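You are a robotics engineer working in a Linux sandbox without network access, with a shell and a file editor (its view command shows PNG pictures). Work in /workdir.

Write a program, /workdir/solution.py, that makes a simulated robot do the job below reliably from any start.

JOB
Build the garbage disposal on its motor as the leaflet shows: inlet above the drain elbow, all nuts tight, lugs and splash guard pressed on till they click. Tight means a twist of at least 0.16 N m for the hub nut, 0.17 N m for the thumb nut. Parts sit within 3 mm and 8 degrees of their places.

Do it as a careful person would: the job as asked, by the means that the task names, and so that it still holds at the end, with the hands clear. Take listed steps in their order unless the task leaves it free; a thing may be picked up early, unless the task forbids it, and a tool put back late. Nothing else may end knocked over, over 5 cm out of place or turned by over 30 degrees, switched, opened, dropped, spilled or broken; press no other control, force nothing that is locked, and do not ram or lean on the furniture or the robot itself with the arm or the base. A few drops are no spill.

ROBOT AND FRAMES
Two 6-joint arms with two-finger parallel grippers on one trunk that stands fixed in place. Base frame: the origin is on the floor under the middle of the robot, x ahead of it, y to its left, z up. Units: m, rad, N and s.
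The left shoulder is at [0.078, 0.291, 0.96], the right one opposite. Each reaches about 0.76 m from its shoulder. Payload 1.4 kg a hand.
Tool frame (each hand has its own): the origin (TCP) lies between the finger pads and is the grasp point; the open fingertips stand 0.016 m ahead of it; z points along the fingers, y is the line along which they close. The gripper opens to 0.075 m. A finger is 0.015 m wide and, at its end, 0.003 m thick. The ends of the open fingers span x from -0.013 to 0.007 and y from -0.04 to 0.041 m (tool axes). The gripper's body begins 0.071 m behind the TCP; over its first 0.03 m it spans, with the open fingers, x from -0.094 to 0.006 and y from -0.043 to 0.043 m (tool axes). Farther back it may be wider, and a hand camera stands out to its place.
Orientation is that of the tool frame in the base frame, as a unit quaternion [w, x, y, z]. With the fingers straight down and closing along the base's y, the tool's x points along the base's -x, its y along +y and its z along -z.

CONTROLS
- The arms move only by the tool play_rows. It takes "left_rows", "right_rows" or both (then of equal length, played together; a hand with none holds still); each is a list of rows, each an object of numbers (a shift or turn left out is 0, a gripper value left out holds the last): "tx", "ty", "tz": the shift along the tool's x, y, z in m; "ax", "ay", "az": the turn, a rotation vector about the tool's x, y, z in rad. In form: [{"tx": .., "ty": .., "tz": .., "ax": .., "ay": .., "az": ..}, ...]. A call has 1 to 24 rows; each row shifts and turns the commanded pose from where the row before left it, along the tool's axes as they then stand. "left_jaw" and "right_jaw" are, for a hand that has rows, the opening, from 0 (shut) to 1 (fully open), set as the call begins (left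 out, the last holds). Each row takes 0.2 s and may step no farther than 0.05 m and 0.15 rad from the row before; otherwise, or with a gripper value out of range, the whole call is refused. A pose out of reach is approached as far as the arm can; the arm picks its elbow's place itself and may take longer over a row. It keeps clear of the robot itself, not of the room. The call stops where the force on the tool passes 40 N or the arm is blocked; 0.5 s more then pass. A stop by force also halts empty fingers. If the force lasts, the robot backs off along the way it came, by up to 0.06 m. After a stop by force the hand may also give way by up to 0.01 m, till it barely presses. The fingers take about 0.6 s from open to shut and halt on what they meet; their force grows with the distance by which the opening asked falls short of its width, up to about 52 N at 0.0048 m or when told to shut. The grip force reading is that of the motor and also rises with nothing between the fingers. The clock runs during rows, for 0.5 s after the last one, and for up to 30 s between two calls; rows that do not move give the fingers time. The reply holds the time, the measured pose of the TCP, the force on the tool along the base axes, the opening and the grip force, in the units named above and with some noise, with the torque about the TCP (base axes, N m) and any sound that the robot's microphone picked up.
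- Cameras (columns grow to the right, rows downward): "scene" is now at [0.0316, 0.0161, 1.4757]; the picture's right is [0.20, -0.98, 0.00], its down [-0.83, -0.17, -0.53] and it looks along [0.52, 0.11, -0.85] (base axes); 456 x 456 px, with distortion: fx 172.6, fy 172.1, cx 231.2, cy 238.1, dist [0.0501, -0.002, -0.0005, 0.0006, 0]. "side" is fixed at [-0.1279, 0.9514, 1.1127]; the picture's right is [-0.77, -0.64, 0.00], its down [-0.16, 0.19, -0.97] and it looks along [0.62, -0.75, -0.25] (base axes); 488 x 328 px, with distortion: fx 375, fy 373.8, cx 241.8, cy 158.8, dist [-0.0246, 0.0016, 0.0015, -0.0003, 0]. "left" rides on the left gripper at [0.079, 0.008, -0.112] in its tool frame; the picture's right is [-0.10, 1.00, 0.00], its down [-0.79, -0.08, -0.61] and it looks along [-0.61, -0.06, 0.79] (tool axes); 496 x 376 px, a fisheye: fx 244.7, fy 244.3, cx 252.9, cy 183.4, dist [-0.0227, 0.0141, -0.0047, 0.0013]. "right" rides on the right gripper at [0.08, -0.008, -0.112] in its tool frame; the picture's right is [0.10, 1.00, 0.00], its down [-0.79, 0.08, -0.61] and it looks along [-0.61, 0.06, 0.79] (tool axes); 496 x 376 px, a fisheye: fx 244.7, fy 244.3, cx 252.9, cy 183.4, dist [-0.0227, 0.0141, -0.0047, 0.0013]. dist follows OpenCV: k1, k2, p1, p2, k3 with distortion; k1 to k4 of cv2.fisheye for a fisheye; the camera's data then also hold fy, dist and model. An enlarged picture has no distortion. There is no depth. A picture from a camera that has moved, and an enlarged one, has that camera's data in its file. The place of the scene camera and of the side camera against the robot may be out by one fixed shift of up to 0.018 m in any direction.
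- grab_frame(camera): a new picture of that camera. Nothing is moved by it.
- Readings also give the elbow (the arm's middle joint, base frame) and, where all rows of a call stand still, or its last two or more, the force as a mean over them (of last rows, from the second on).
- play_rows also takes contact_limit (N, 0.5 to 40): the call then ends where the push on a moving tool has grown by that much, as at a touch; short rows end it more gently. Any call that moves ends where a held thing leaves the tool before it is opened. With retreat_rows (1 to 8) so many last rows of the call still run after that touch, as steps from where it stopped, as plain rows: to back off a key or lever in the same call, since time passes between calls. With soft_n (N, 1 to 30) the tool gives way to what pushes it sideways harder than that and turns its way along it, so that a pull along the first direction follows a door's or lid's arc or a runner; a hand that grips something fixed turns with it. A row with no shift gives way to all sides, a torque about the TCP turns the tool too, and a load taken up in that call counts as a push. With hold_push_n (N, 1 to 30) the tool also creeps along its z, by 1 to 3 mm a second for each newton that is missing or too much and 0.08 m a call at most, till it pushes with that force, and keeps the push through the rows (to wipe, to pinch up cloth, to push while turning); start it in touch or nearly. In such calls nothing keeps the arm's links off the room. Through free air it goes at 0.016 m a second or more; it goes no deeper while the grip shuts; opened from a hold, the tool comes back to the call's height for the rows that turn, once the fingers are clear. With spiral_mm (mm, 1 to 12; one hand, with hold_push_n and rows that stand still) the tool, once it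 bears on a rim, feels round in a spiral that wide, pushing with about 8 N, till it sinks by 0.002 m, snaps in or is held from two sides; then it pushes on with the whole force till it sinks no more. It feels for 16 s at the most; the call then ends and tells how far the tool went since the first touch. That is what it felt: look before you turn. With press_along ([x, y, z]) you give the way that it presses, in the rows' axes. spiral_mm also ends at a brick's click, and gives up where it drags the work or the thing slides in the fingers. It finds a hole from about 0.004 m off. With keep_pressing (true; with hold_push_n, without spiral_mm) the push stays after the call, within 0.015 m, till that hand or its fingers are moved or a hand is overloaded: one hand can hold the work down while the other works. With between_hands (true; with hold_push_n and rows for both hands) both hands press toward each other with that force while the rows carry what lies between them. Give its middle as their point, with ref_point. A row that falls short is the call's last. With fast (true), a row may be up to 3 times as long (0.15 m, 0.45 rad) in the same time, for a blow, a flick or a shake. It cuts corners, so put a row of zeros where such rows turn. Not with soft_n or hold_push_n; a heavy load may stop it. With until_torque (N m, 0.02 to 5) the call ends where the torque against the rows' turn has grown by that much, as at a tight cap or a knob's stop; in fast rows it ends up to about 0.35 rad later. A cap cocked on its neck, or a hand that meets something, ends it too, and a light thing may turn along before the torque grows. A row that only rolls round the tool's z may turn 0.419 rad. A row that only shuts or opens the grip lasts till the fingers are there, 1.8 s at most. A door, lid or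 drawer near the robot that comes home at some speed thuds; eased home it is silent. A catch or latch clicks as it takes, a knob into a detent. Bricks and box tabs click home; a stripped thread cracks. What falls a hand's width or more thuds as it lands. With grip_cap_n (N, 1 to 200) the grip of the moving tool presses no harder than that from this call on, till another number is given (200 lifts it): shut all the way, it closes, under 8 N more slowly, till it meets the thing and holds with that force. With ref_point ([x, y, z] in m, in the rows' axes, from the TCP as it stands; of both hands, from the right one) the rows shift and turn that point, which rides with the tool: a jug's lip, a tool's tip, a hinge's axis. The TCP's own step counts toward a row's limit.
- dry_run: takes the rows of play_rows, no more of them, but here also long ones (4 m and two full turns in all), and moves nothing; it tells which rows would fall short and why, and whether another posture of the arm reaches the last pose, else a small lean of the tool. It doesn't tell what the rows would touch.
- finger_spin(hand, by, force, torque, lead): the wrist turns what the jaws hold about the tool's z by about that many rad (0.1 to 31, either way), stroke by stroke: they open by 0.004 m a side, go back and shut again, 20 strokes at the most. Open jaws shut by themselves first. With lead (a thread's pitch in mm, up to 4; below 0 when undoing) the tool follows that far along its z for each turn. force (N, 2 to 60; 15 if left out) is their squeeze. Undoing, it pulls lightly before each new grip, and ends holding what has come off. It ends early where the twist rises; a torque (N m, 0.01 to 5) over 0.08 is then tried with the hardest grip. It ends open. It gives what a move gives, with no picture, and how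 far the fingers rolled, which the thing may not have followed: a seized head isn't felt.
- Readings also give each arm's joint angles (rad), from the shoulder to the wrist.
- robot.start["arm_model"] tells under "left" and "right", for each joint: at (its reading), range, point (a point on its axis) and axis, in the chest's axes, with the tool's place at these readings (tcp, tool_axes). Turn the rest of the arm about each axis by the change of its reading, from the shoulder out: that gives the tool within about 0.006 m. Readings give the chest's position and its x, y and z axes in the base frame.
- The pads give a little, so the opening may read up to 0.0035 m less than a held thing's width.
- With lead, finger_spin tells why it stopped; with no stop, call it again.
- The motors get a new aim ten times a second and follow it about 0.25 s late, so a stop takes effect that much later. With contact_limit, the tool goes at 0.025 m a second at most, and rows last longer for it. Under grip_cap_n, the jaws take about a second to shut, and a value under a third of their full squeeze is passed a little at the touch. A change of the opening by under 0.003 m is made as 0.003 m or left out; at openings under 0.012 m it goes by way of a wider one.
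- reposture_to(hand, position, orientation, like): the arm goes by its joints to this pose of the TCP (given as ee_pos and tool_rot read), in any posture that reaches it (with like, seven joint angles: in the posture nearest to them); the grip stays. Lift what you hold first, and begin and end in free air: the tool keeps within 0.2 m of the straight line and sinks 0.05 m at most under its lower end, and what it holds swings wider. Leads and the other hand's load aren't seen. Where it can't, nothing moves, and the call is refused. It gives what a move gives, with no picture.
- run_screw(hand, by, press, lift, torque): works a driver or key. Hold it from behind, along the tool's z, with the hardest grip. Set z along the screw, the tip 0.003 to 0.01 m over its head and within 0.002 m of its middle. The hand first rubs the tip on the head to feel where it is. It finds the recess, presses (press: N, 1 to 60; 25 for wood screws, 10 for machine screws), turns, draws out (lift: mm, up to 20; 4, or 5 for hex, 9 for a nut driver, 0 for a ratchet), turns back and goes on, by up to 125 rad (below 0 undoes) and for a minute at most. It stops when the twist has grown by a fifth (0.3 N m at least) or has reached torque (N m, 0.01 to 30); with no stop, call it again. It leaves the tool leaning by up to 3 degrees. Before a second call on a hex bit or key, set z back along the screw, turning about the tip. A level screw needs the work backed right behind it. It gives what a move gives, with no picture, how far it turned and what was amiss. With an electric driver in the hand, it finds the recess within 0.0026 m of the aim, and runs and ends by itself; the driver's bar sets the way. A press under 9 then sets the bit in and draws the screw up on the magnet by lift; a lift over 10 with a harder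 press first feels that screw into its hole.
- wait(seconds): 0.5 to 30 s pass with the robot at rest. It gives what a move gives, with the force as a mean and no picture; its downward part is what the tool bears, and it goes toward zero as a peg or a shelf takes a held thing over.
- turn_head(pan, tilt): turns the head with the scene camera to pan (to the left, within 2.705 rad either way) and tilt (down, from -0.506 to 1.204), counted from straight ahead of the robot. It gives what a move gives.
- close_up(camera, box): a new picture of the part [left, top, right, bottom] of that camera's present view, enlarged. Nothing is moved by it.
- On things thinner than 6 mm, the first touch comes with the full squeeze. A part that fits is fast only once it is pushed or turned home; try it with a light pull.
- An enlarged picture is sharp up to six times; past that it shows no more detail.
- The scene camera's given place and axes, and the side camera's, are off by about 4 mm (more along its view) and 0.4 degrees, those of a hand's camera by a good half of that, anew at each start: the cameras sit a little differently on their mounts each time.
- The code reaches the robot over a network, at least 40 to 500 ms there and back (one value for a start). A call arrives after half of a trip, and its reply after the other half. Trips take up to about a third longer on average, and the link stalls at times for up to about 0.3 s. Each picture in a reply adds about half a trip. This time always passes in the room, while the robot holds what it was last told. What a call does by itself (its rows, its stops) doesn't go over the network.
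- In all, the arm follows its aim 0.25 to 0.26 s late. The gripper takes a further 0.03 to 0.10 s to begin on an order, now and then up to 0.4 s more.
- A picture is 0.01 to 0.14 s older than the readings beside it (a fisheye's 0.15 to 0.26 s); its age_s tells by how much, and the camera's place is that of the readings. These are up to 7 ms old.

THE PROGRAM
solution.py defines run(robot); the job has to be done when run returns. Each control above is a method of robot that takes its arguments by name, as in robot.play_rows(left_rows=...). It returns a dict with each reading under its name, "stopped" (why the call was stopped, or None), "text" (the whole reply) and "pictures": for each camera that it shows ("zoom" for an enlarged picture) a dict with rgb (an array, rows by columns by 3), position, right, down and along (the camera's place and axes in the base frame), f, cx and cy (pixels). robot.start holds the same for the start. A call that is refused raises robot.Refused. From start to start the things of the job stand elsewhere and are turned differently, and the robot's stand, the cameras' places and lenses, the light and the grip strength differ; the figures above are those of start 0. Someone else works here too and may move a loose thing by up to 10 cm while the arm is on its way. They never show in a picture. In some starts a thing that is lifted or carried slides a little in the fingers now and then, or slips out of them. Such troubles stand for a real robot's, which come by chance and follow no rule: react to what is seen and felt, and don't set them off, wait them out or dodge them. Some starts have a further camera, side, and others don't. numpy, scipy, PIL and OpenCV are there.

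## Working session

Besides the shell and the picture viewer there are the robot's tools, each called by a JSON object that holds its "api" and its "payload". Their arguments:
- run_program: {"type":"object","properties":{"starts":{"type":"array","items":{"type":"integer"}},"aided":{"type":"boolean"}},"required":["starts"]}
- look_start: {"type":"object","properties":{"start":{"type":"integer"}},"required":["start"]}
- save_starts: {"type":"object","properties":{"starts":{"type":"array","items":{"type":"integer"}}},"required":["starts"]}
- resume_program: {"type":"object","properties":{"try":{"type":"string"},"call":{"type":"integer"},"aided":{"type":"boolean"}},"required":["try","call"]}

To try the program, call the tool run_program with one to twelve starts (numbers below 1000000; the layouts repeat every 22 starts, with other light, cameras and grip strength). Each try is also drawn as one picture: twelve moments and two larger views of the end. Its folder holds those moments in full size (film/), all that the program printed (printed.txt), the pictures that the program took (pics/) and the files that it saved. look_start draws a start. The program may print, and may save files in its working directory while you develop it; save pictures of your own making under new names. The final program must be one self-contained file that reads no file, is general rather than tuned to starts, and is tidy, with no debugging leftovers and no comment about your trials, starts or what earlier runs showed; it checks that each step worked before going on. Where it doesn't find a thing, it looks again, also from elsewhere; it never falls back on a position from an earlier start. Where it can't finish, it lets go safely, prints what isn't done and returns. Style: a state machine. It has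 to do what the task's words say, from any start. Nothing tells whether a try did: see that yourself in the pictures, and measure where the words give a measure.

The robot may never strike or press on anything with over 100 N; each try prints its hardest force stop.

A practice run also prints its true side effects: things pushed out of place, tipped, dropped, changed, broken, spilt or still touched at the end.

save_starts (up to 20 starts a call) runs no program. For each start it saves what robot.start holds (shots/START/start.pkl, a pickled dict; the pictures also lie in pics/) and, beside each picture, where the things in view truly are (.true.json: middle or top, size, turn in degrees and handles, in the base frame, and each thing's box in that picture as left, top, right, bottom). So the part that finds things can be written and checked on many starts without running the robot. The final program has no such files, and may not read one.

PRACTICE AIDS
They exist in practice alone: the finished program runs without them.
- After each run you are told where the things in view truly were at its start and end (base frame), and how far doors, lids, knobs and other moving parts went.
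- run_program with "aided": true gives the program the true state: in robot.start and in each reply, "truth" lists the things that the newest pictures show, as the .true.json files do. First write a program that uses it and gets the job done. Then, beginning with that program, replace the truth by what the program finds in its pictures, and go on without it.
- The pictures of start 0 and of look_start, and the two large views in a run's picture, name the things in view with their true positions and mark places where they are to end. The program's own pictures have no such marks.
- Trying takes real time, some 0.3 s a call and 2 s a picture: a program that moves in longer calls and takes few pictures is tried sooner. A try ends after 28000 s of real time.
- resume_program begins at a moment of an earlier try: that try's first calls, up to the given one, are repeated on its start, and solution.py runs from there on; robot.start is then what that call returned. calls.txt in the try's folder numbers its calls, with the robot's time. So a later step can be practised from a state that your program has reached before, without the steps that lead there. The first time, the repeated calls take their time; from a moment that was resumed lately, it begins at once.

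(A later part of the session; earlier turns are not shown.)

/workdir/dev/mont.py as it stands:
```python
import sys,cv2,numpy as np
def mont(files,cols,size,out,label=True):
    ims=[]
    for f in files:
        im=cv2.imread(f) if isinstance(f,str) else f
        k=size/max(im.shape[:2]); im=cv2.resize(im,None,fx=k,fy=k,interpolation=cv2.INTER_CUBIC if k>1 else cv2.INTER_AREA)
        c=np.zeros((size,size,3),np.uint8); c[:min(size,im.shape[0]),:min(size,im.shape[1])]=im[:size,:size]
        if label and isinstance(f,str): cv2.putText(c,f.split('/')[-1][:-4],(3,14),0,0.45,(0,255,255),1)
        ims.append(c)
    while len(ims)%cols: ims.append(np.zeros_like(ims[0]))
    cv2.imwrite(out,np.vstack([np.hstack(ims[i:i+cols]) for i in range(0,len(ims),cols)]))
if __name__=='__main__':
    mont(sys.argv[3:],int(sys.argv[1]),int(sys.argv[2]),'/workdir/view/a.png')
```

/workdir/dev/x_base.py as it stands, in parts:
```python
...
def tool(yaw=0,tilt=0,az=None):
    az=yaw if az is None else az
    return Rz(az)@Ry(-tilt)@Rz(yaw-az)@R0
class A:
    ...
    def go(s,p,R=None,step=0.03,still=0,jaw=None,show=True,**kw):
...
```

View /workdir/view/a.png

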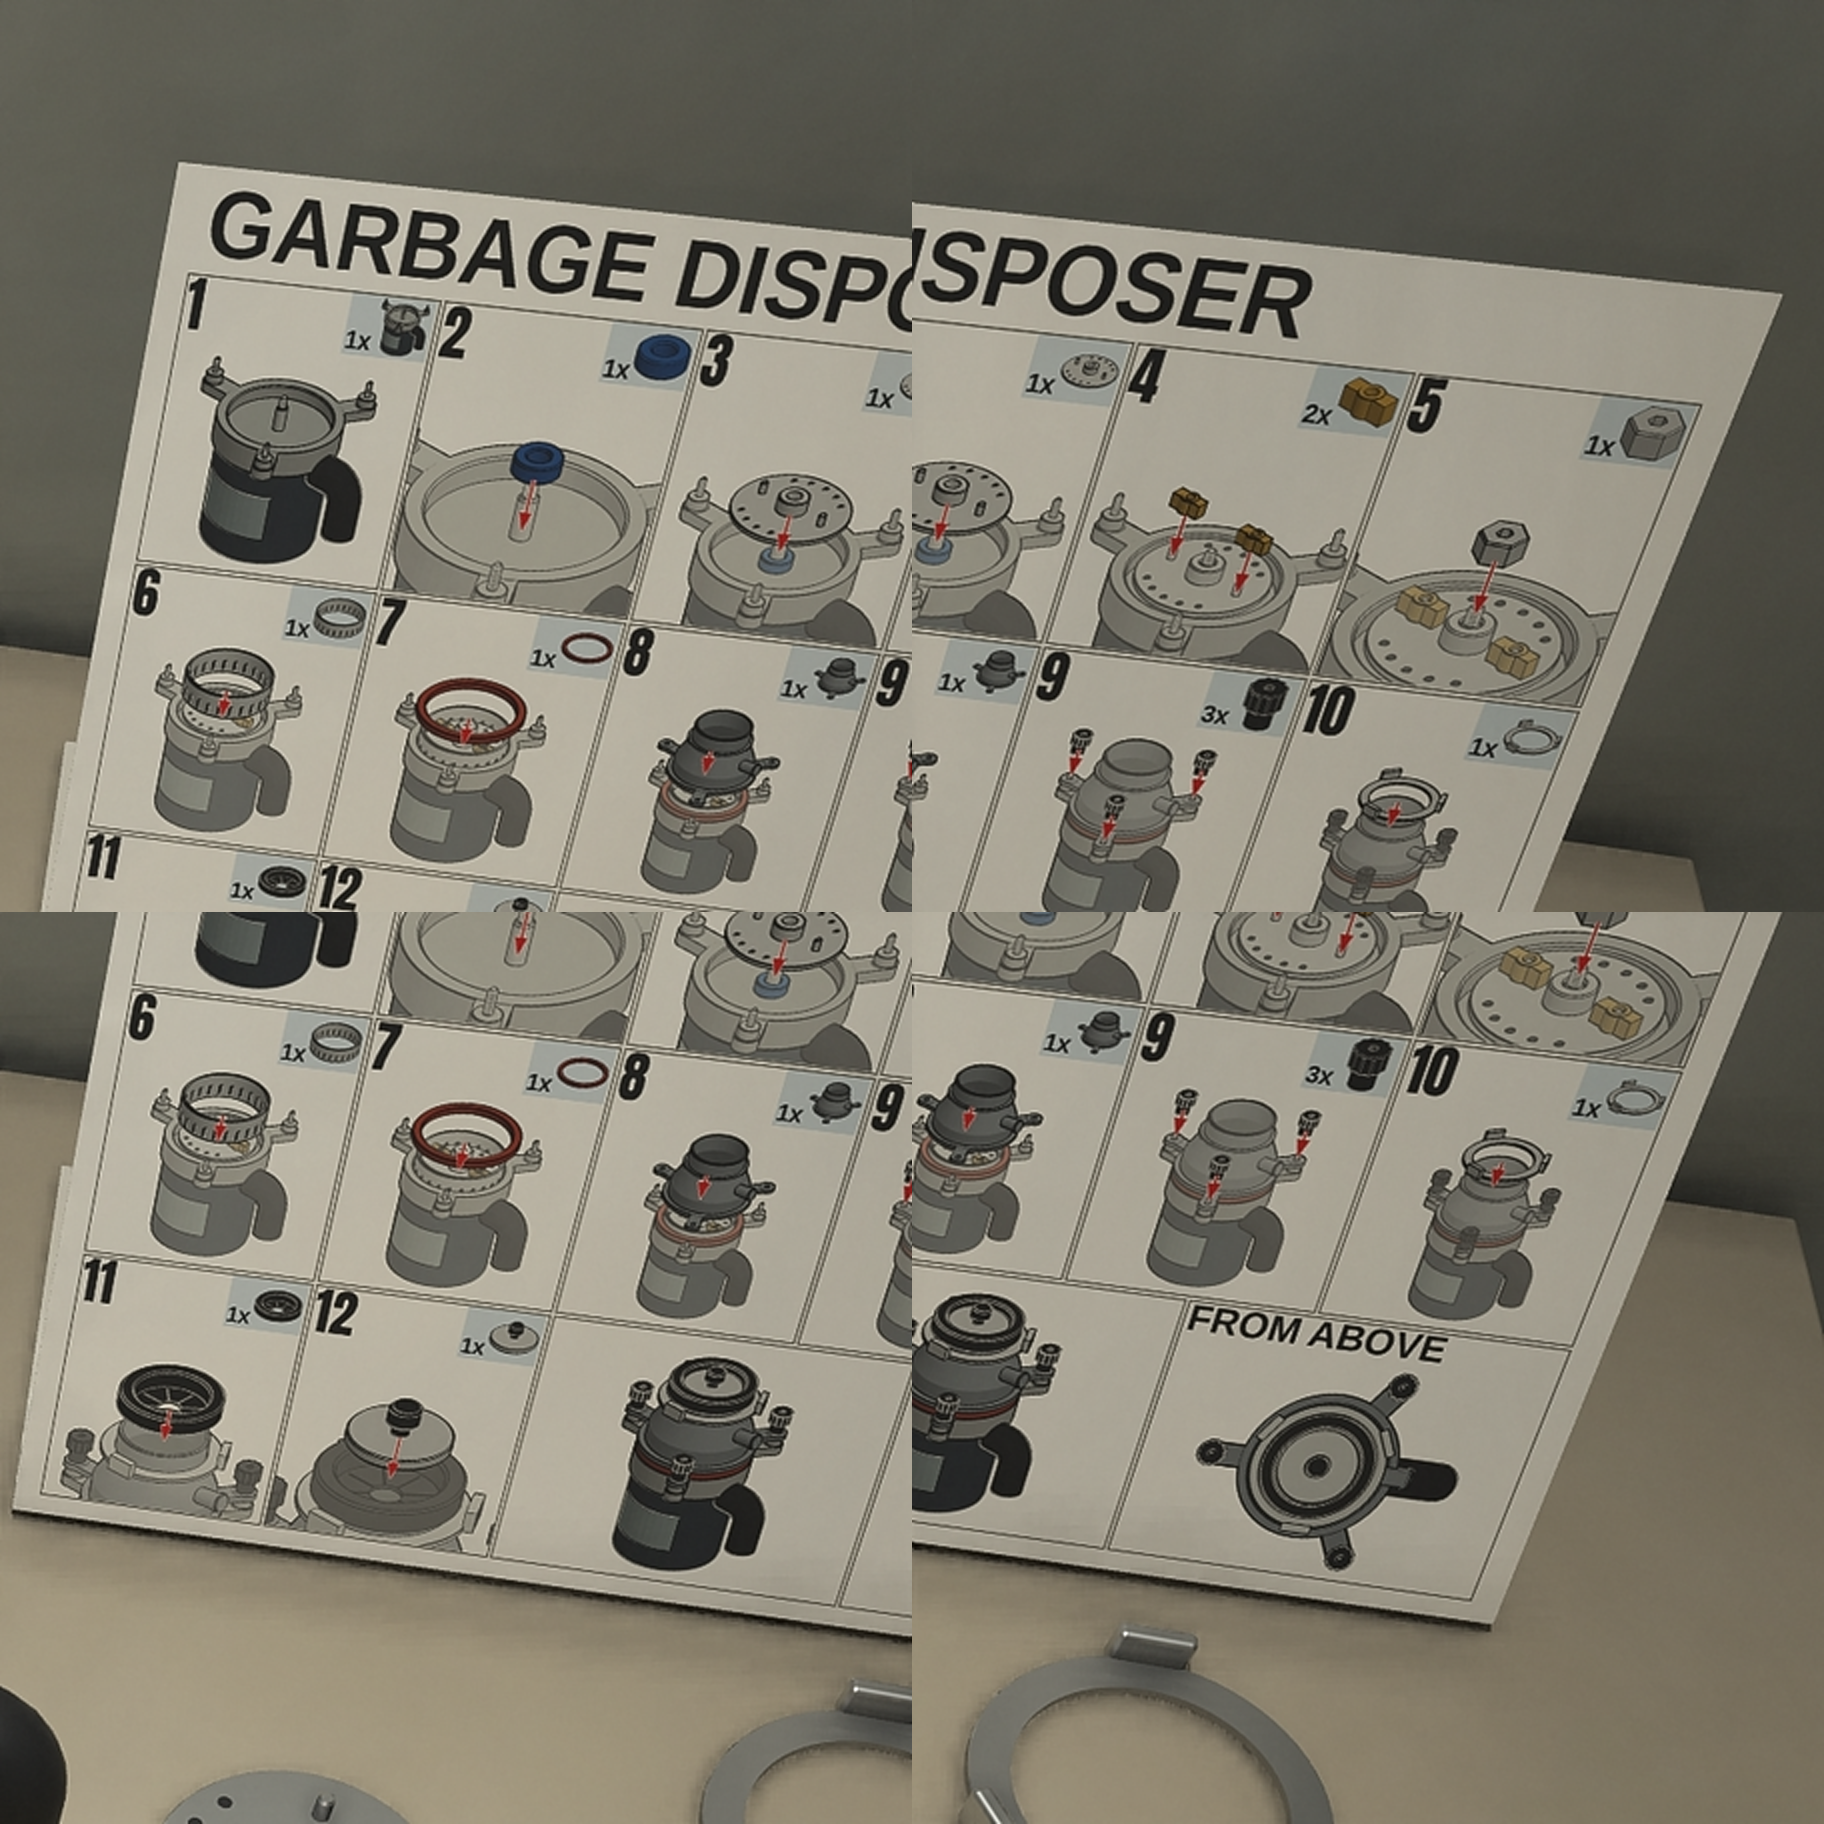

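```bash
cd /workdir; python3 dev/mont.py 3 496 runs/005_start1/pics/0[56]*.png; tail -3 runs/005_start1/calls.txt
```

```text
55 48.6 s grab_frame
56 48.9 s close_up
57 49.1 s dry_run
```

View /workdir/view/a.png

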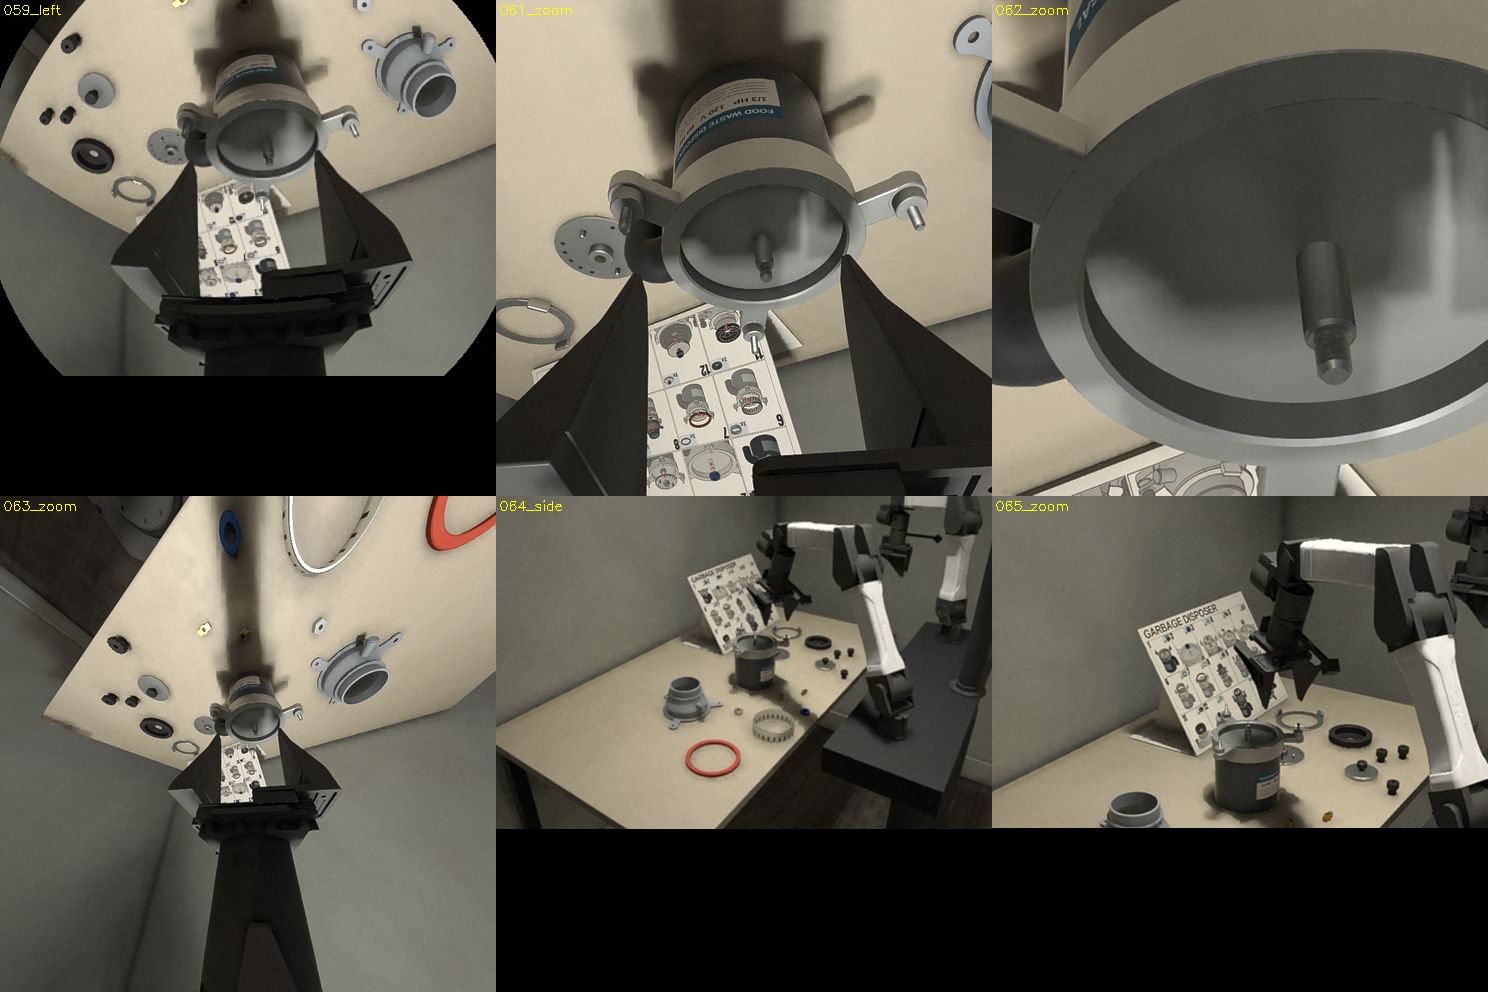

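```bash
cd /workdir; cat >> dev/x_base.py <<'E'
import cv2
def proj(pic,X):
    X=np.atleast_2d(X)-pic['position'];x=X@pic['right'];y=X@pic['down'];z=X@pic['along']
    a,b=x/z,y/z
    m=pic.get('model')
    if m=='fisheye':
        r=np.hypot(a,b)+1e-9;th=np.arctan(r);k=pic['dist'];d=th*(1+k[0]*th**2+k[1]*th**4+k[2]*th**6+k[3]*th**8)/r;a,b=a*d,b*d
    elif m=='radial':
        k=pic['dist'];r2=a*a+b*b;d=1+k[0]*r2+k[1]*r2*r2
        a,b=a*d+2*k[2]*a*b+k[3]*(r2+2*a*a),b*d+k[2]*(r2+2*b*b)+2*k[3]*a*b
    return np.c_[pic['f']*a+pic['cx'],pic.get('fy',pic['f'])*b+pic['cy']]
def boxof(pic,c,rad,minpx=0):
    c=np.array(c);P=np.array([c+rad*np.array(v) for v in [pic['right'],-pic['right'],pic['down'],-pic['down']]])
    u=proj(pic,P);m=(u.max(0)+u.min(0))/2;h=max((u.max(0)-u.min(0)).max(),minpx)/2
    H,W=pic['rgb'].shape[:2]
    return [float(max(0,m[0]-h)),float(max(0,m[1]-h)),float(min(W,m[0]+h)),float(min(H,m[1]+h))]
BASE={'left':np.array([.06,.3]),'right':np.array([.06,-.3])}
def azim(h,p): return np.arctan2(p[1]-BASE[h][1],p[0]-BASE[h][0])
E
cat dev/x_base.py > solution.py; cat >> solution.py <<'E'
def run(robot):
    t0=time.time()
    arms={'left':A(robot,'left'),'right':A(robot,'right')}
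    log=[]
    def park(h):
        s=1 if h=='left' else -1
        a=arms[h]
        a.go([a.cp[0],a.cp[1],1.0])
        a.go([.06+.17*np.cos(.6),s*(.3+.17*np.sin(.6)),1.0],tool(s*.6))
    park('left');park('right')
    th=robot.start['truth'][:15]
    sc=robot.grab_frame(camera='scene')['pictures']['scene']
    log.append(dict(name='all',cam='scene',pic=sc))
    for t in th:
        r=robot.close_up(camera='scene',box=boxof(sc,t['centre'],max(t['size'])*.6,70))
        log.append(dict(name=t['name'],cam='scene',pic=r['pictures']['zoom'],truth=t))
    for h in arms:
        a=arms[h];o='left' if h=='right' else 'right'
        for t in th:
            c=np.array(t['centre']);d=np.linalg.norm(c[:2]-BASE[h])
            if d>np.linalg.norm(c[:2]-BASE[o]) or d>0.66: continue
            az=azim(h,c);u=np.array([np.cos(az),np.sin(az),0])
            top=t['foot_top_z'][1]
            for dy in (-.5,.5):
                tilt=np.clip((d-.42)*2.5,0,.45)+(.15 if top>.8 else 0)
                back=max(0,d-.50)
                p=c-u*back;p[2]=top+.06
                if top<.9:
                    m=np.array(th[0]['centre']);hp=np.array(th[5]['centre'])
                    if np.linalg.norm(p[:2]-m[:2])<.2: p[2]=.94
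                    elif np.linalg.norm(p[:2]-hp[:2])<.2: p[2]=max(p[2],.86)
                if dy<0:
                    a.go([a.cp[0],a.cp[1],.96],show=False);a.go([p[0],p[1],.96],tool(az+dy,tilt,az),show=False)
                a.go(p,tool(az+dy,tilt,az),still=1)
                r=robot.grab_frame(camera=h);f=r['pictures'][h]
                log.append(dict(name=t['name'],cam=h,pic=f,truth=t,q=a.q,p=a.p,R=a.R))
                r=robot.close_up(camera=h,box=boxof(f,c,max(t['size'])*.55+.015,80))
                log.append(dict(name=t['name'],cam=h,pic=r['pictures']['zoom'],truth=t,q=a.q,p=a.p,R=a.R))
        a.go([a.cp[0],a.cp[1],.96]);park(h)
    pickle.dump((log,th),open('log.pkl','wb'))
    print('real',time.time()-t0)
E
```

```text
(no output)
```

{"api": "run_program", "payload": {"starts": [14,18,21], "aided": true}}

```text
start 14: the program ran to its end; ended at 171 s after 146 calls; force stops 0; side effects: none; picture: runs/006_start14/film.png
truly, at the start (base frame, m): disposal motor middle [0.452, 0.276, 0.823], turned -88.0 degrees; shaft seal middle [0.239, 0.343, 0.745], turned -27.0 degrees; turntable middle [0.455, 0.076, 0.748], turned -97.0 degrees; grind ring middle [0.312, 0.535, 0.756], turned -94.0 degrees; chamber gasket middle [0.349, 0.762, 0.744], turned -73.0 degrees; disposal hopper middle [0.553, 0.527, 0.782], turned 163.0 degrees; mounting ring middle [0.507, -0.136, 0.748], turned 95.0 degrees; disposal stopper middle [0.337, 0.05, 0.755], turned 94.0 degrees; swivel lug middle [0.288, 0.332, 0.745], turned -147.0 degrees; swivel lug middle [0.3, 0.211, 0.745], turned 30.0 degrees; hub nut middle [0.238, 0.024, 0.746], turned -63.0 degrees; thumb nut middle [0.318, 0.255, 0.754], turned -156.0 degrees; thumb nut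 middle [0.579, 0.229, 0.754], turned 178.0 degrees; thumb nut middle [0.309, 0.136, 0.754], turned -74.0 degrees; splash guard middle [0.35, -0.105, 0.75], turned -84.0 degrees
truly, at the end (base frame, m): disposal motor middle [0.452, 0.276, 0.823], turned -88.0 degrees; shaft seal middle [0.239, 0.343, 0.745], turned -27.0 degrees; turntable middle [0.455, 0.076, 0.748], turned -97.0 degrees; grind ring middle [0.312, 0.535, 0.756], turned -94.0 degrees; chamber gasket middle [0.349, 0.762, 0.744], turned -73.0 degrees; disposal hopper middle [0.553, 0.527, 0.782], turned 163.0 degrees; mounting ring middle [0.507, -0.136, 0.748], turned 95.0 degrees; disposal stopper middle [0.337, 0.05, 0.755], turned 94.0 degrees; swivel lug middle [0.288, 0.332, 0.745], turned -147.0 degrees; swivel lug middle [0.3, 0.211, 0.745], turned 30.0 degrees; hub nut middle [0.238, 0.024, 0.746], turned -63.0 degrees; thumb nut middle [0.318, 0.255, 0.754], turned -156.0 degrees; thumb nut middle [0.579, 0.229, 0.754], turned 178.0 degrees; thumb nut middle [0.309, 0.136, 0.754], turned -74.0 degrees; splash guard middle [0.35, -0.105, 0.75], turned -84.0 degrees
 -1.9] deg [-0.2286 -0.0166  1.6827] F [ 1.6 -1.3  0.3] gap 0.0749 None []
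left t 108.1 cmd [0.238 0.024 0.813] err mm [-3.7 -3.2  0.9] deg [-0.474  -0.3416  2.4761] F [ 0.3 -0.6  1.1] gap 0.0749 None []
left t 111.2 cmd [0.238 0.024 0.813] err mm [-4.2 -1.3 -2.6] deg [0.0282 0.111  1.7109] F [-4.1  4.7 -0.3] gap 0.0749 None []
left t 117.1 cmd [0.318 0.255 0.94 ] err mm [-13.4  -0.2   0.3] deg [-0.1891 -0.5408  2.0704] F [-0.2 -0.7  0.5] gap 0.0749 None []
left t 120.3 cmd [0.318 0.255 0.94 ] err mm [-12.1   0.3  -1.9] deg [-0.2447  0.0757  1.3947] F [1.2 0.4 0.7] gap 0.0749 None []
left t 125.5 cmd [0.5554 0.2322 0.94  ] err mm [-12.286   11.8696  -4.6   ] deg [-0.0037  0.4547  2.5562] F [12.9 -2.8  3. ] gap 0.0749 None []
left t 128.7 cmd [0.5554 0.2322 0.94  ] err mm [-12.986    8.3696  -5.1   ] deg [0.1347 0.2031 1.8441] F [4.3 0.6 1.2] gap 0.0749 None []
left t 135.3 cmd [0.309 0.136 0.828] err mm [-7.6 -0.3  1.4] deg [-0.3343 -0.3338  2.4289] F [ 2.8 -2.6  1.5] gap 0.0749 None []
left t 138.4 cmd [0.309 0.136 0.828] err mm [-8.3 -0.7 -2.6] deg [-0.2336 -0.105   1.7437] F [0.3 1.  0.1] gap 0.0749 None []
left t 140.8 cmd [0.309 0.136 0.96 ] err mm [-8.9  0.4 -3.7] deg [-0.2336 -0.105   1.7437] F [-1.7  0.5 -3.3] gap 0.0749 None []
left t 142.0 cmd [0.309 0.136 1.   ] err mm [-9.4  0.4 -3.8] deg [-0.2289  0.0094  1.8582] F [-0.6  0.1 -2. ] gap 0.0749 None []
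left t 144.7 cmd [0.2003 0.396  1.    ] err mm [-17.9071  -4.2892  -2.9   ] deg [-0.0339  0.1095  2.0939] F [-2.1 -3.2 -4.6] gap 0.0749 None []
right t 151.5 cmd [ 0.507 -0.136  0.816] err mm [-7.7 -6.   1.1] deg [ 0.2455 -0.3653 -0.5805] F [-1.5 -0.5  0.5] gap 0.0749 None []
right t 154.6 cmd [ 0.507 -0.136  0.816] err mm [-9.  -7.  -2.8] deg [ 0.1397  0.1763 -0.8921] F [ 2.   0.9 -0.4] gap 0.0749 None []
right t 160.8 cmd [ 0.35  -0.105  0.82 ] err mm [-8.1 -5.4  0.3] deg [ 0.0105 -0.229  -0.4547] F [-0.2  0.5  1.5] gap 0.0749 None []
right t 164.0 cmd [ 0.35  -0.105  0.82 ] err mm [-8.5 -5.9 -3.6] deg [-0.2169  0.1363 -0.7164] F [ 1.1  0.7 -1.3] gap 0.0749 None []
right t 166.3 cmd [ 0.35  -0.105  0.96 ] err mm [-9.5 -6.  -4.9] deg [-0.336   0.3323 -0.5592] F [ 5.7  3.8 -0.7] gap 0.0749 None []
right t 167.4 cmd [ 0.35  -0.105  1.   ] err mm [-9.4 -5.9 -2.7] deg [-0.0979 -0.0595 -0.461 ] F [-4.3 -4.9 -4.4] gap 0.0749 None []
right t 171.0 cmd [ 0.2003 -0.396   1.    ] err mm [-13.4071  -3.1108  -2.7   ] deg [ 0.      0.     -0.4263] F [-2.6  4.  -3.2] gap 0.0749 None []
real 274.65879130363464

start 18: the program ran to its end; ended at 140 s after 146 calls; force stops 0; side effects: none; picture: runs/006_start18/film.png
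truly, at the start (base frame, m): disposal motor middle [0.491, -0.16, 0.823], turned -90.0 degrees; shaft seal middle [0.324, -0.052, 0.745], turned -116.0 degrees; turntable middle [0.505, -0.358, 0.748], turned 91.0 degrees; grind ring middle [0.302, 0.057, 0.756], turned -2.0 degrees; chamber gasket middle [0.314, 0.244, 0.744], turned -48.0 degrees; disposal hopper middle [0.614, 0.17, 0.782], turned 142.0 degrees; mounting ring middle [0.539, -0.521, 0.748], turned 177.0 degrees; disposal stopper middle [0.316, -0.253, 0.755], turned -70.0 degrees; swivel lug middle [0.453, 0.061, 0.745], turned 12.0 degrees; swivel lug middle [0.656, -0.158, 0.745], turned -118.0 degrees; hub nut middle [0.308, -0.549, 0.746], turned -175.0 degrees; thumb nut middle [0.311, -0.416, 0.754], turned 64.0 degrees; thumb nut middle [0.397, -0.011, 0.754], turned -164.0 degrees; thumb nut middle [0.279, -0.481, 0.754], turned 39.0 degrees; splash guard middle [0.406, -0.497, 0.75], turned -87.0 degrees
truly, at the end (base frame, m): disposal motor middle [0.491, -0.16, 0.823], turned -90.0 degrees; shaft seal middle [0.324, -0.052, 0.745], turned -116.0 degrees; turntable middle [0.505, -0.358, 0.748], turned 91.0 degrees; grind ring middle [0.302, 0.057, 0.756], turned -2.0 degrees; chamber gasket middle [0.314, 0.244, 0.744], turned -48.0 degrees; disposal hopper middle [0.614, 0.17, 0.782], turned 142.0 degrees; mounting ring middle [0.539, -0.521, 0.748], turned 177.0 degrees; disposal stopper middle [0.316, -0.253, 0.755], turned -70.0 degrees; swivel lug middle [0.453, 0.061, 0.745], turned 12.0 degrees; swivel lug middle [0.656, -0.158, 0.745], turned -118.0 degrees; hub nut middle [0.308, -0.549, 0.746], turned -175.0 degrees; thumb nut middle [0.311, -0.416, 0.754], turned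 64.0 degrees; thumb nut middle [0.397, -0.011, 0.754], turned -164.0 degrees; thumb nut middle [0.279, -0.481, 0.754], turned 39.0 degrees; splash guard middle [0.406, -0.497, 0.75], turned -87.0 degrees
0.9271 1.694  4.1821] F [13.7 -6.9 -3.8] gap 0.075 None []
right t 76.6 cmd [ 0.514  -0.5095  0.816 ] err mm [ 0.7926 11.669  -5.3   ] deg [0.3167 0.5146 3.1834] F [ 0.8 -1.2 -0.5] gap 0.075 None []
right t 82.2 cmd [ 0.316 -0.253  0.94 ] err mm [-14.5  -2.6  -0.7] deg [-0.3576 -0.0586  3.6535] F [-0.3  1.3  0.7] gap 0.075 None []
right t 84.8 cmd [ 0.316 -0.253  0.94 ] err mm [-11.7  -1.2  -1.4] deg [-0.2159 -0.0766  3.2541] F [2.3 1.3 1.6] gap 0.075 None []
right t 89.4 cmd [ 0.5464 -0.1841  0.94  ] err mm [-17.6856  12.8162  -0.2   ] deg [-0.0141 -0.4058  3.6692] F [0.9 0.4 0.4] gap 0.075 None []
right t 92.0 cmd [ 0.5464 -0.1841  0.94  ] err mm [-18.6856  12.0162  -4.8   ] deg [-0.1337  0.4546  3.2513] F [-9.8 -4.4 -4.5] gap 0.075 None []
right t 98.5 cmd [ 0.308 -0.549  0.813] err mm [ 5.  -2.9  1.8] deg [-0.6189 -0.252   3.7134] F [ 0.5 -0.8  0.3] gap 0.075 None []
right t 101.1 cmd [ 0.308 -0.549  0.813] err mm [ 3.7 -1.5 -3.3] deg [0.0164 0.1135 3.1415] F [ 0.8 -2.  -0.2] gap 0.075 None []
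right t 106.2 cmd [ 0.311 -0.416  0.828] err mm [-1.8 -2.5  0.2] deg [-0.3091 -0.614   3.5496] F [-0.1 -1.4  2.8] gap 0.075 None []
right t 108.7 cmd [ 0.311 -0.416  0.828] err mm [-3.  -2.4 -2. ] deg [0.1146 0.0038 3.1516] F [ 1.9 -0.4  0.2] gap 0.075 None []
right t 114.8 cmd [ 0.397 -0.011  0.94 ] err mm [-27.6   3.   -7. ] deg [-0.5927  0.4104  3.5426] F [3.  2.7 0.1] gap 0.075 None []
right t 117.4 cmd [ 0.397 -0.011  0.94 ] err mm [-28.1   1.6  -5.2] deg [-0.6709  0.1862  2.9743] F [2.7 2.6 1.6] gap 0.075 None []
right t 124.6 cmd [ 0.279 -0.481  0.828] err mm [ 1.3 -4.2  1.1] deg [-0.3826 -0.1561  3.5423] F [-0.5 -0.4 -0.2] gap 0.075 None []
right t 127.2 cmd [ 0.279 -0.481  0.828] err mm [ 0.7 -4.6 -1.6] deg [ 0.114  -0.0109  2.901 ] F [ 0.9 -1.3 -0.6] gap 0.075 None []
right t 132.7 cmd [ 0.406 -0.497  0.82 ] err mm [2.1 3.4 2.9] deg [-0.2676 -0.2444  3.7898] F [-0.2 -0.2  0.9] gap 0.075 None []
right t 135.3 cmd [ 0.406 -0.497  0.82 ] err mm [-0.2  3.7 -2.4] deg [0.002  0.2292 2.8411] F [ 8.9 -5.9 -1.7] gap 0.075 None []
right t 137.1 cmd [ 0.406 -0.497  0.96 ] err mm [13.8 -1.7  0.2] deg [-2.0978 -3.8796  3.0707] F [-11.7   5.1  -6.7] gap 0.075 None []
right t 138.0 cmd [ 0.406 -0.497  1.   ] err mm [ 31.9 -11.6 -20.4] deg [-4.5516 -8.5682  3.0711] F [-2.2  0.9 -2.6] gap 0.075 None []
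right t 140.2 cmd [ 0.2003 -0.396   1.    ] err mm [ -5.8071  -8.9108 -24.5   ] deg [-0.3207 -0.2608  4.1085] F [ 3.8 -4.3  3.4] gap 0.075 None []
real 236.8887927532196

start 21: the program ran to its end; ended at 150 s after 138 calls; force stops 0; side effects: none; picture: runs/006_start21/film.png
truly, at the start (base frame, m): disposal motor middle [0.484, -0.287, 0.823], turned -135.0 degrees; shaft seal middle [0.296, -0.145, 0.745], turned 42.0 degrees; turntable middle [0.406, -0.469, 0.748], turned -135.0 degrees; grind ring middle [0.517, -0.009, 0.756], turned -133.0 degrees; chamber gasket middle [0.671, 0.119, 0.744], turned 49.0 degrees; disposal hopper middle [0.748, -0.207, 0.782], turned -147.0 degrees; mounting ring middle [0.267, -0.612, 0.748], turned 145.0 degrees; disposal stopper middle [0.235, -0.345, 0.755], turned 57.0 degrees; swivel lug middle [0.285, -0.276, 0.745], turned -8.0 degrees; swivel lug middle [0.33, -0.357, 0.745], turned 127.0 degrees; hub nut middle [0.249, -0.211, 0.746], turned 104.0 degrees; thumb nut middle [0.577, -0.125, 0.754], turned -150.0 degrees; thumb nut middle [0.418, -0.112, 0.754], turned -114.0 degrees; thumb nut middle [0.353, -0.195, 0.754], turned 45.0 degrees; splash guard middle [0.138, -0.521, 0.75], turned 63.0 degrees; disposal leaflet middle [0.523, -0.618, 0.873], turned -134.0 degrees
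truly, at the end (base frame, m): disposal motor middle [0.484, -0.287, 0.823], turned -135.0 degrees; shaft seal middle [0.296, -0.145, 0.745], turned 42.0 degrees; turntable middle [0.406, -0.469, 0.748], turned -135.0 degrees; grind ring middle [0.517, -0.009, 0.756], turned -133.0 degrees; chamber gasket middle [0.671, 0.119, 0.744], turned 49.0 degrees; disposal hopper middle [0.748, -0.207, 0.782], turned -147.0 degrees; mounting ring middle [0.267, -0.612, 0.748], turned 145.0 degrees; disposal stopper middle [0.235, -0.345, 0.755], turned 57.0 degrees; swivel lug middle [0.285, -0.276, 0.745], turned -8.0 degrees; swivel lug middle [0.33, -0.357, 0.745], turned 127.0 degrees; hub nut middle [0.249, -0.211, 0.746], turned 104.0 degrees; thumb nut middle [0.577, -0.125, 0.754], turned -150.0 degrees; thumb nut middle [0.418, -0.112, 0.754], turned -114.0 degrees; thumb nut middle [0.353, -0.195, 0.754], turned 45.0 degrees; splash guard middle [0.138, -0.521, 0.75], turned 63.0 degrees; disposal leaflet middle [0.523, -0.618, 0.873], turned -134.0 degrees
  0.6] deg [ 0.1711 -0.1906  0.1465] F [ 3.8 -2.4  1. ] gap 0.0751 None []
right t 84.9 cmd [ 0.235 -0.345  0.83 ] err mm [ 0.5 -1.3  0.8] deg [ 0.1137  0.0142 -0.446 ] F [ 1.4  0.  -0.3] gap 0.0751 None []
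right t 89.9 cmd [ 0.285 -0.276  0.94 ] err mm [-1.4  0.7  3.3] deg [ 0.3147 -0.1796  0.1867] F [ 0.1 -0.5  1.4] gap 0.0751 None []
right t 92.8 cmd [ 0.285 -0.276  0.94 ] err mm [ 0.4  0.4 -0.2] deg [ 0.1503  0.2872 -0.295 ] F [-1.8  0.2 -0.6] gap 0.0751 None []
right t 98.2 cmd [ 0.33  -0.357  0.94 ] err mm [-0.6  0.4  2.2] deg [-0.1074  0.0397  0.2207] F [-1.5  0.5  0.4] gap 0.0751 None []
right t 101.2 cmd [ 0.33  -0.357  0.94 ] err mm [ 0.8 -0.5 -1.1] deg [ 0.0634  0.3568 -0.5156] F [1.  0.2 0.5] gap 0.0751 None []
right t 106.4 cmd [ 0.249 -0.211  0.813] err mm [1.6 1.1 2.3] deg [ 0.458  -0.0137 -0.0045] F [ 0.2 -0.4  0.9] gap 0.0751 None []
right t 109.3 cmd [ 0.249 -0.211  0.813] err mm [ 0.  -0.7 -0.5] deg [ 0.0989  0.5644 -0.3748] F [ 2.  -0.3 -2.8] gap 0.0751 None []
right t 115.3 cmd [ 0.5336 -0.1397  0.94  ] err mm [ 0.2963  0.6893 -1.7   ] deg [0.3837 0.4668 0.1546] F [6.7 2.1 2.9] gap 0.0751 None []
right t 118.3 cmd [ 0.5336 -0.1397  0.94  ] err mm [-0.4037 -0.9107 -3.2   ] deg [ 0.2281  0.7213 -0.5305] F [5.6 1.6 1.6] gap 0.0751 None []
right t 123.1 cmd [ 0.418 -0.112  0.94 ] err mm [ 1.8 -2.3 -2.5] deg [-0.4536  0.5767  0.0254] F [9.9 5.  2.8] gap 0.0751 None []
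right t 126.0 cmd [ 0.418 -0.112  0.94 ] err mm [ 1.  -1.3 -2.8] deg [-0.3788  0.7072 -0.4042] F [3.8 1.9 0.8] gap 0.0751 None []
right t 131.1 cmd [ 0.353 -0.195  0.94 ] err mm [ 0.4 -0.1  2.7] deg [ 0.2285 -0.0178  0.2138] F [0.3 1.4 0.7] gap 0.0751 None []
right t 134.1 cmd [ 0.353 -0.195  0.94 ] err mm [ 0.7 -0.6 -0.7] deg [ 0.0107  0.256  -0.206 ] F [ 0.9 -0.7  0.3] gap 0.0751 None []
right t 142.1 cmd [ 0.138 -0.521  0.82 ] err mm [-2.1  1.2  1.5] deg [-0.1616  0.013   0.199 ] F [-0.3 -0.1  1.3] gap 0.0751 None []
right t 145.0 cmd [ 0.138 -0.521  0.82 ] err mm [-1.1  0.3 -0.7] deg [ 0.337   0.2391 -0.5415] F [-1.8  2.8  0.3] gap 0.0751 None []
right t 147.3 cmd [ 0.138 -0.521  0.96 ] err mm [ 0.2  0.9 -3.3] deg [ 0.5921  0.2642 -0.5415] F [ 0.7  2.7 -3.6] gap 0.0751 None []
right t 148.4 cmd [ 0.138 -0.521  1.   ] err mm [ 1.2  0.2 -1.9] deg [ 0.7401  0.3302 -0.5415] F [-1.4  3.2 -4.4] gap 0.0751 None []
right t 150.1 cmd [ 0.2003 -0.396   1.    ] err mm [ 1.8929  0.2892 -0.3   ] deg [-0.0339 -0.1095 -0.1734] F [ 3.9 -2.9  2.7] gap 0.0751 None []
real 242.1196584701538
```

```bash
cd /workdir; ls runs; tail -n 3 runs/*start{14,18,21}/printed.txt
```

```text
003_start1
004_start1
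005_start1
006_start14
006_start18
006_start21
==> runs/006_start14/printed.txt <==
right t 167.4 cmd [ 0.35  -0.105  1.   ] err mm [-9.4 -5.9 -2.7] deg [-0.0979 -0.0595 -0.461 ] F [-4.3 -4.9 -4.4] gap 0.0749 None []
right t 171.0 cmd [ 0.2003 -0.396   1.    ] err mm [-13.4071  -3.1108  -2.7   ] deg [ 0.      0.     -0.4263] F [-2.6  4.  -3.2] gap 0.0749 None []
real 274.65879130363464

==> runs/006_start18/printed.txt <==
right t 138.0 cmd [ 0.406 -0.497  1.   ] err mm [ 31.9 -11.6 -20.4] deg [-4.5516 -8.5682  3.0711] F [-2.2  0.9 -2.6] gap 0.075 None []
right t 140.2 cmd [ 0.2003 -0.396   1.    ] err mm [ -5.8071  -8.9108 -24.5   ] deg [-0.3207 -0.2608  4.1085] F [ 3.8 -4.3  3.4] gap 0.075 None []
real 236.8887927532196

==> runs/006_start21/printed.txt <==
right t 148.4 cmd [ 0.138 -0.521  1.   ] err mm [ 1.2  0.2 -1.9] deg [ 0.7401  0.3302 -0.5415] F [-1.4  3.2 -4.4] gap 0.0751 None []
right t 150.1 cmd [ 0.2003 -0.396   1.    ] err mm [ 1.8929  0.2892 -0.3   ] deg [-0.0339 -0.1095 -0.1734] F [ 3.9 -2.9  2.7] gap 0.0751 None []
real 242.1196584701538
```

```bash
cd /workdir; cat > dev/show1.py <<'E'
import pickle,sys,cv2,numpy as np
sys.path.insert(0,'/workdir/dev')
from mont import mont
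L=[]
for s in (14,18,21):
    log,th=pickle.load(open(f'/workdir/runs/006_start{s}/log.pkl','rb'))
    for i,e in enumerate(log): e['s']=s;e['i']=i
    L+=log
pickle.dump(L,open('/workdir/dev/set1.pkl','wb'))
def pick(name,cam,n=None,ss=(14,18,21)):
    return [e for e in L if e['name']==name and 'model' not in e['pic'] and (e['cam']=='scene')==(cam=='scene') and e['s'] in ss][:n]
ims=[]
for nm in ['disposal motor','shaft seal','turntable','grind ring','chamber gasket','disposal hopper','mounting ring','disposal stopper','swivel lug','hub nut','thumb nut','splash guard']:
    e=pick(nm,'hand',ss=(14,))[0]
    ims.append(cv2.cvtColor(e['pic']['rgb'],cv2.COLOR_RGB2BGR)[::-1,::-1])
mont(ims,4,440,'/workdir/view/a.png')
E
python3 dev/show1.py
```

```text
(no output)
```

View /workdir/view/a.png

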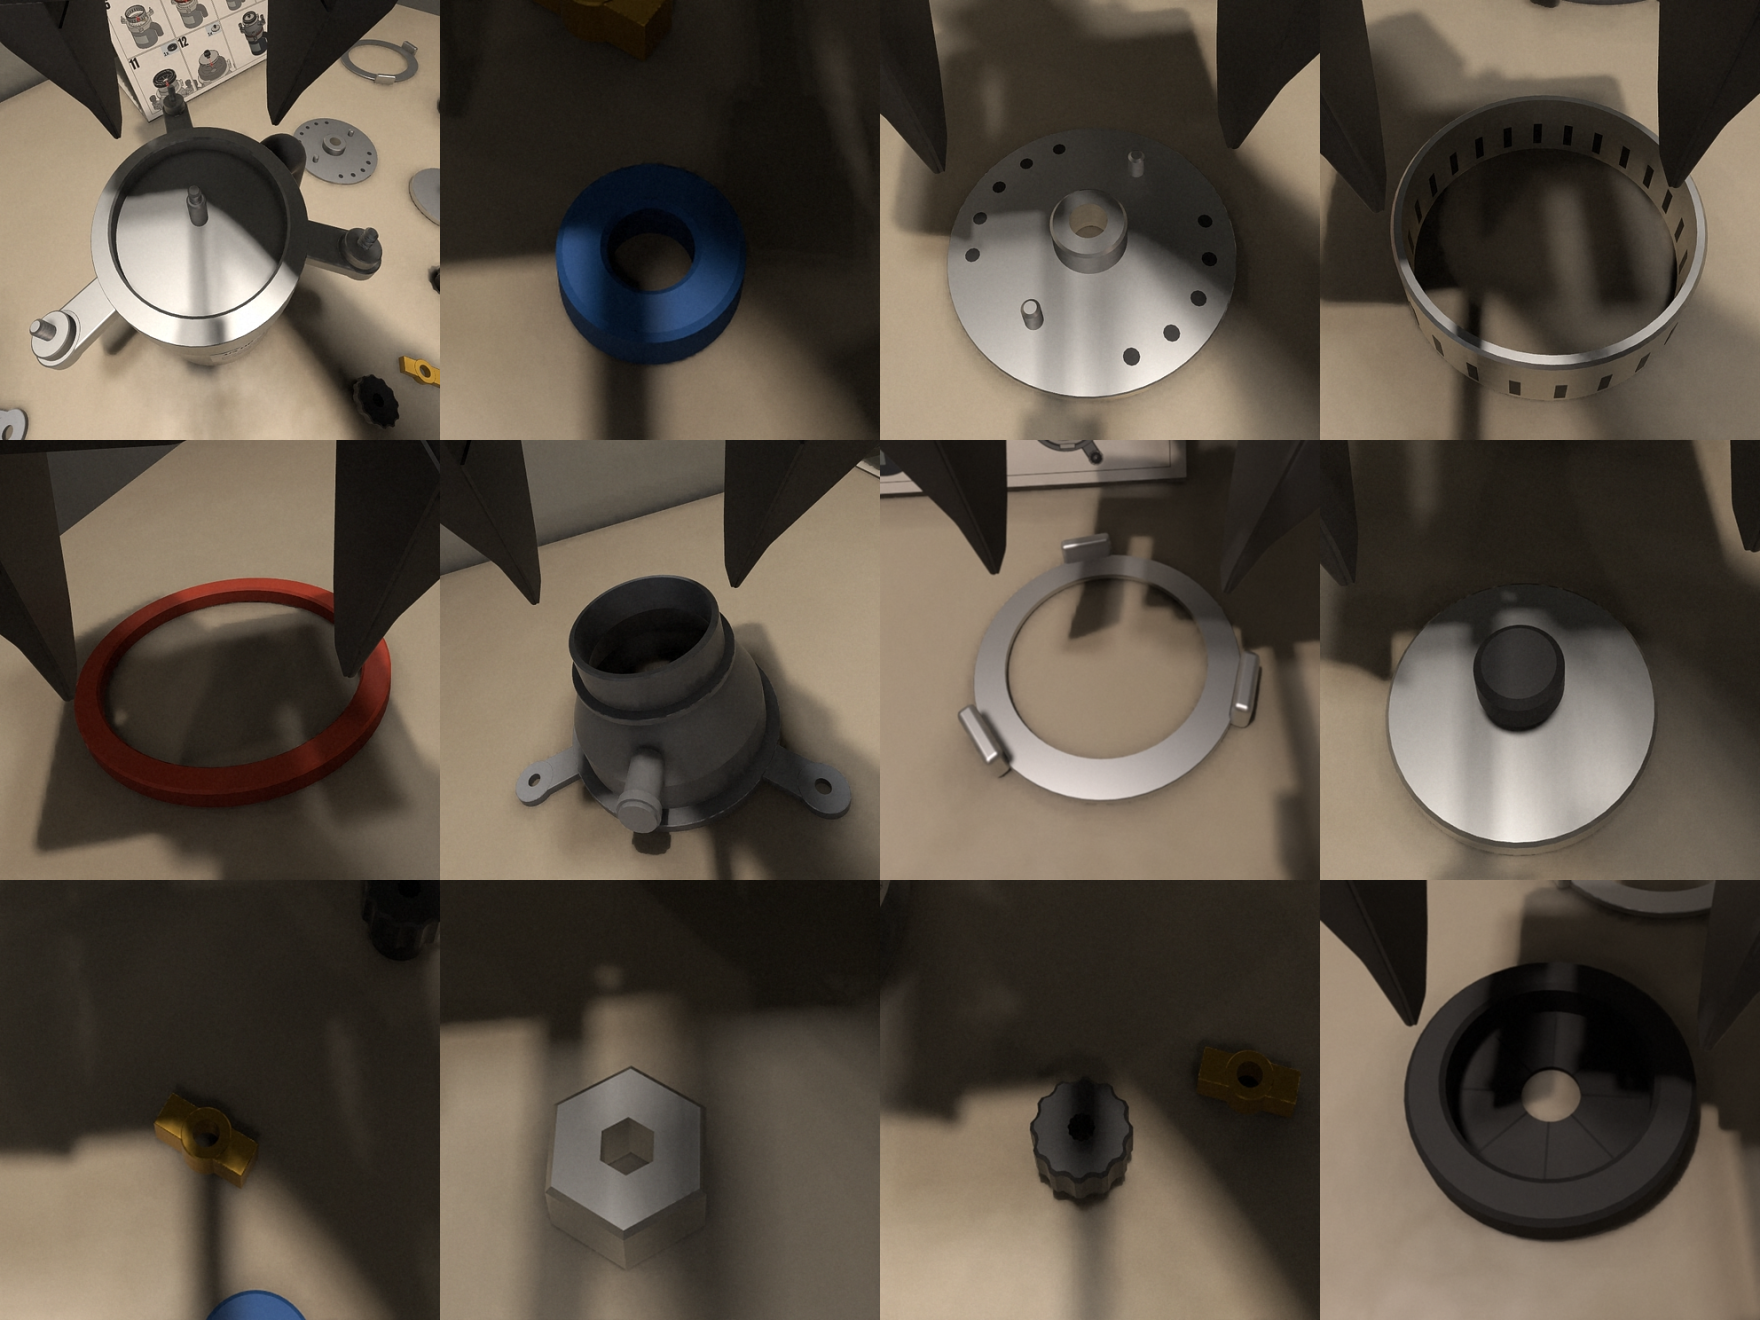

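```bash
cd /workdir; cat dev/x_base.py > solution.py; cat >> solution.py <<'E'
def run(robot):
    L=A(robot,'left');R=A(robot,'right')
    m=np.array([0.452,0.2875])
    L.go([L.cp[0],L.cp[1],.96],show=False)
    L.go([m[0]-.028,m[1],.95],tool(0,0.1),jaw=0)
    for i in range(1):
        r=L.go([m[0]-.028,m[1],.87],step=.01,contact_limit=6)
    L.go(L.p+[0,0,.005])
    robot.close_up(camera='side',box=[150,0,400,250])
    for i in range(5):
        r=L.go(L.cp+[-.018,0,0],step=.006,still=0)
        print(robot.grab_frame(camera='left')['truth'][0])
    L.go(L.cp+[.008,0,0],show=False)
    L.go(L.cp+[0,0,.06],show=False)
E
```

```text
(no output)
```

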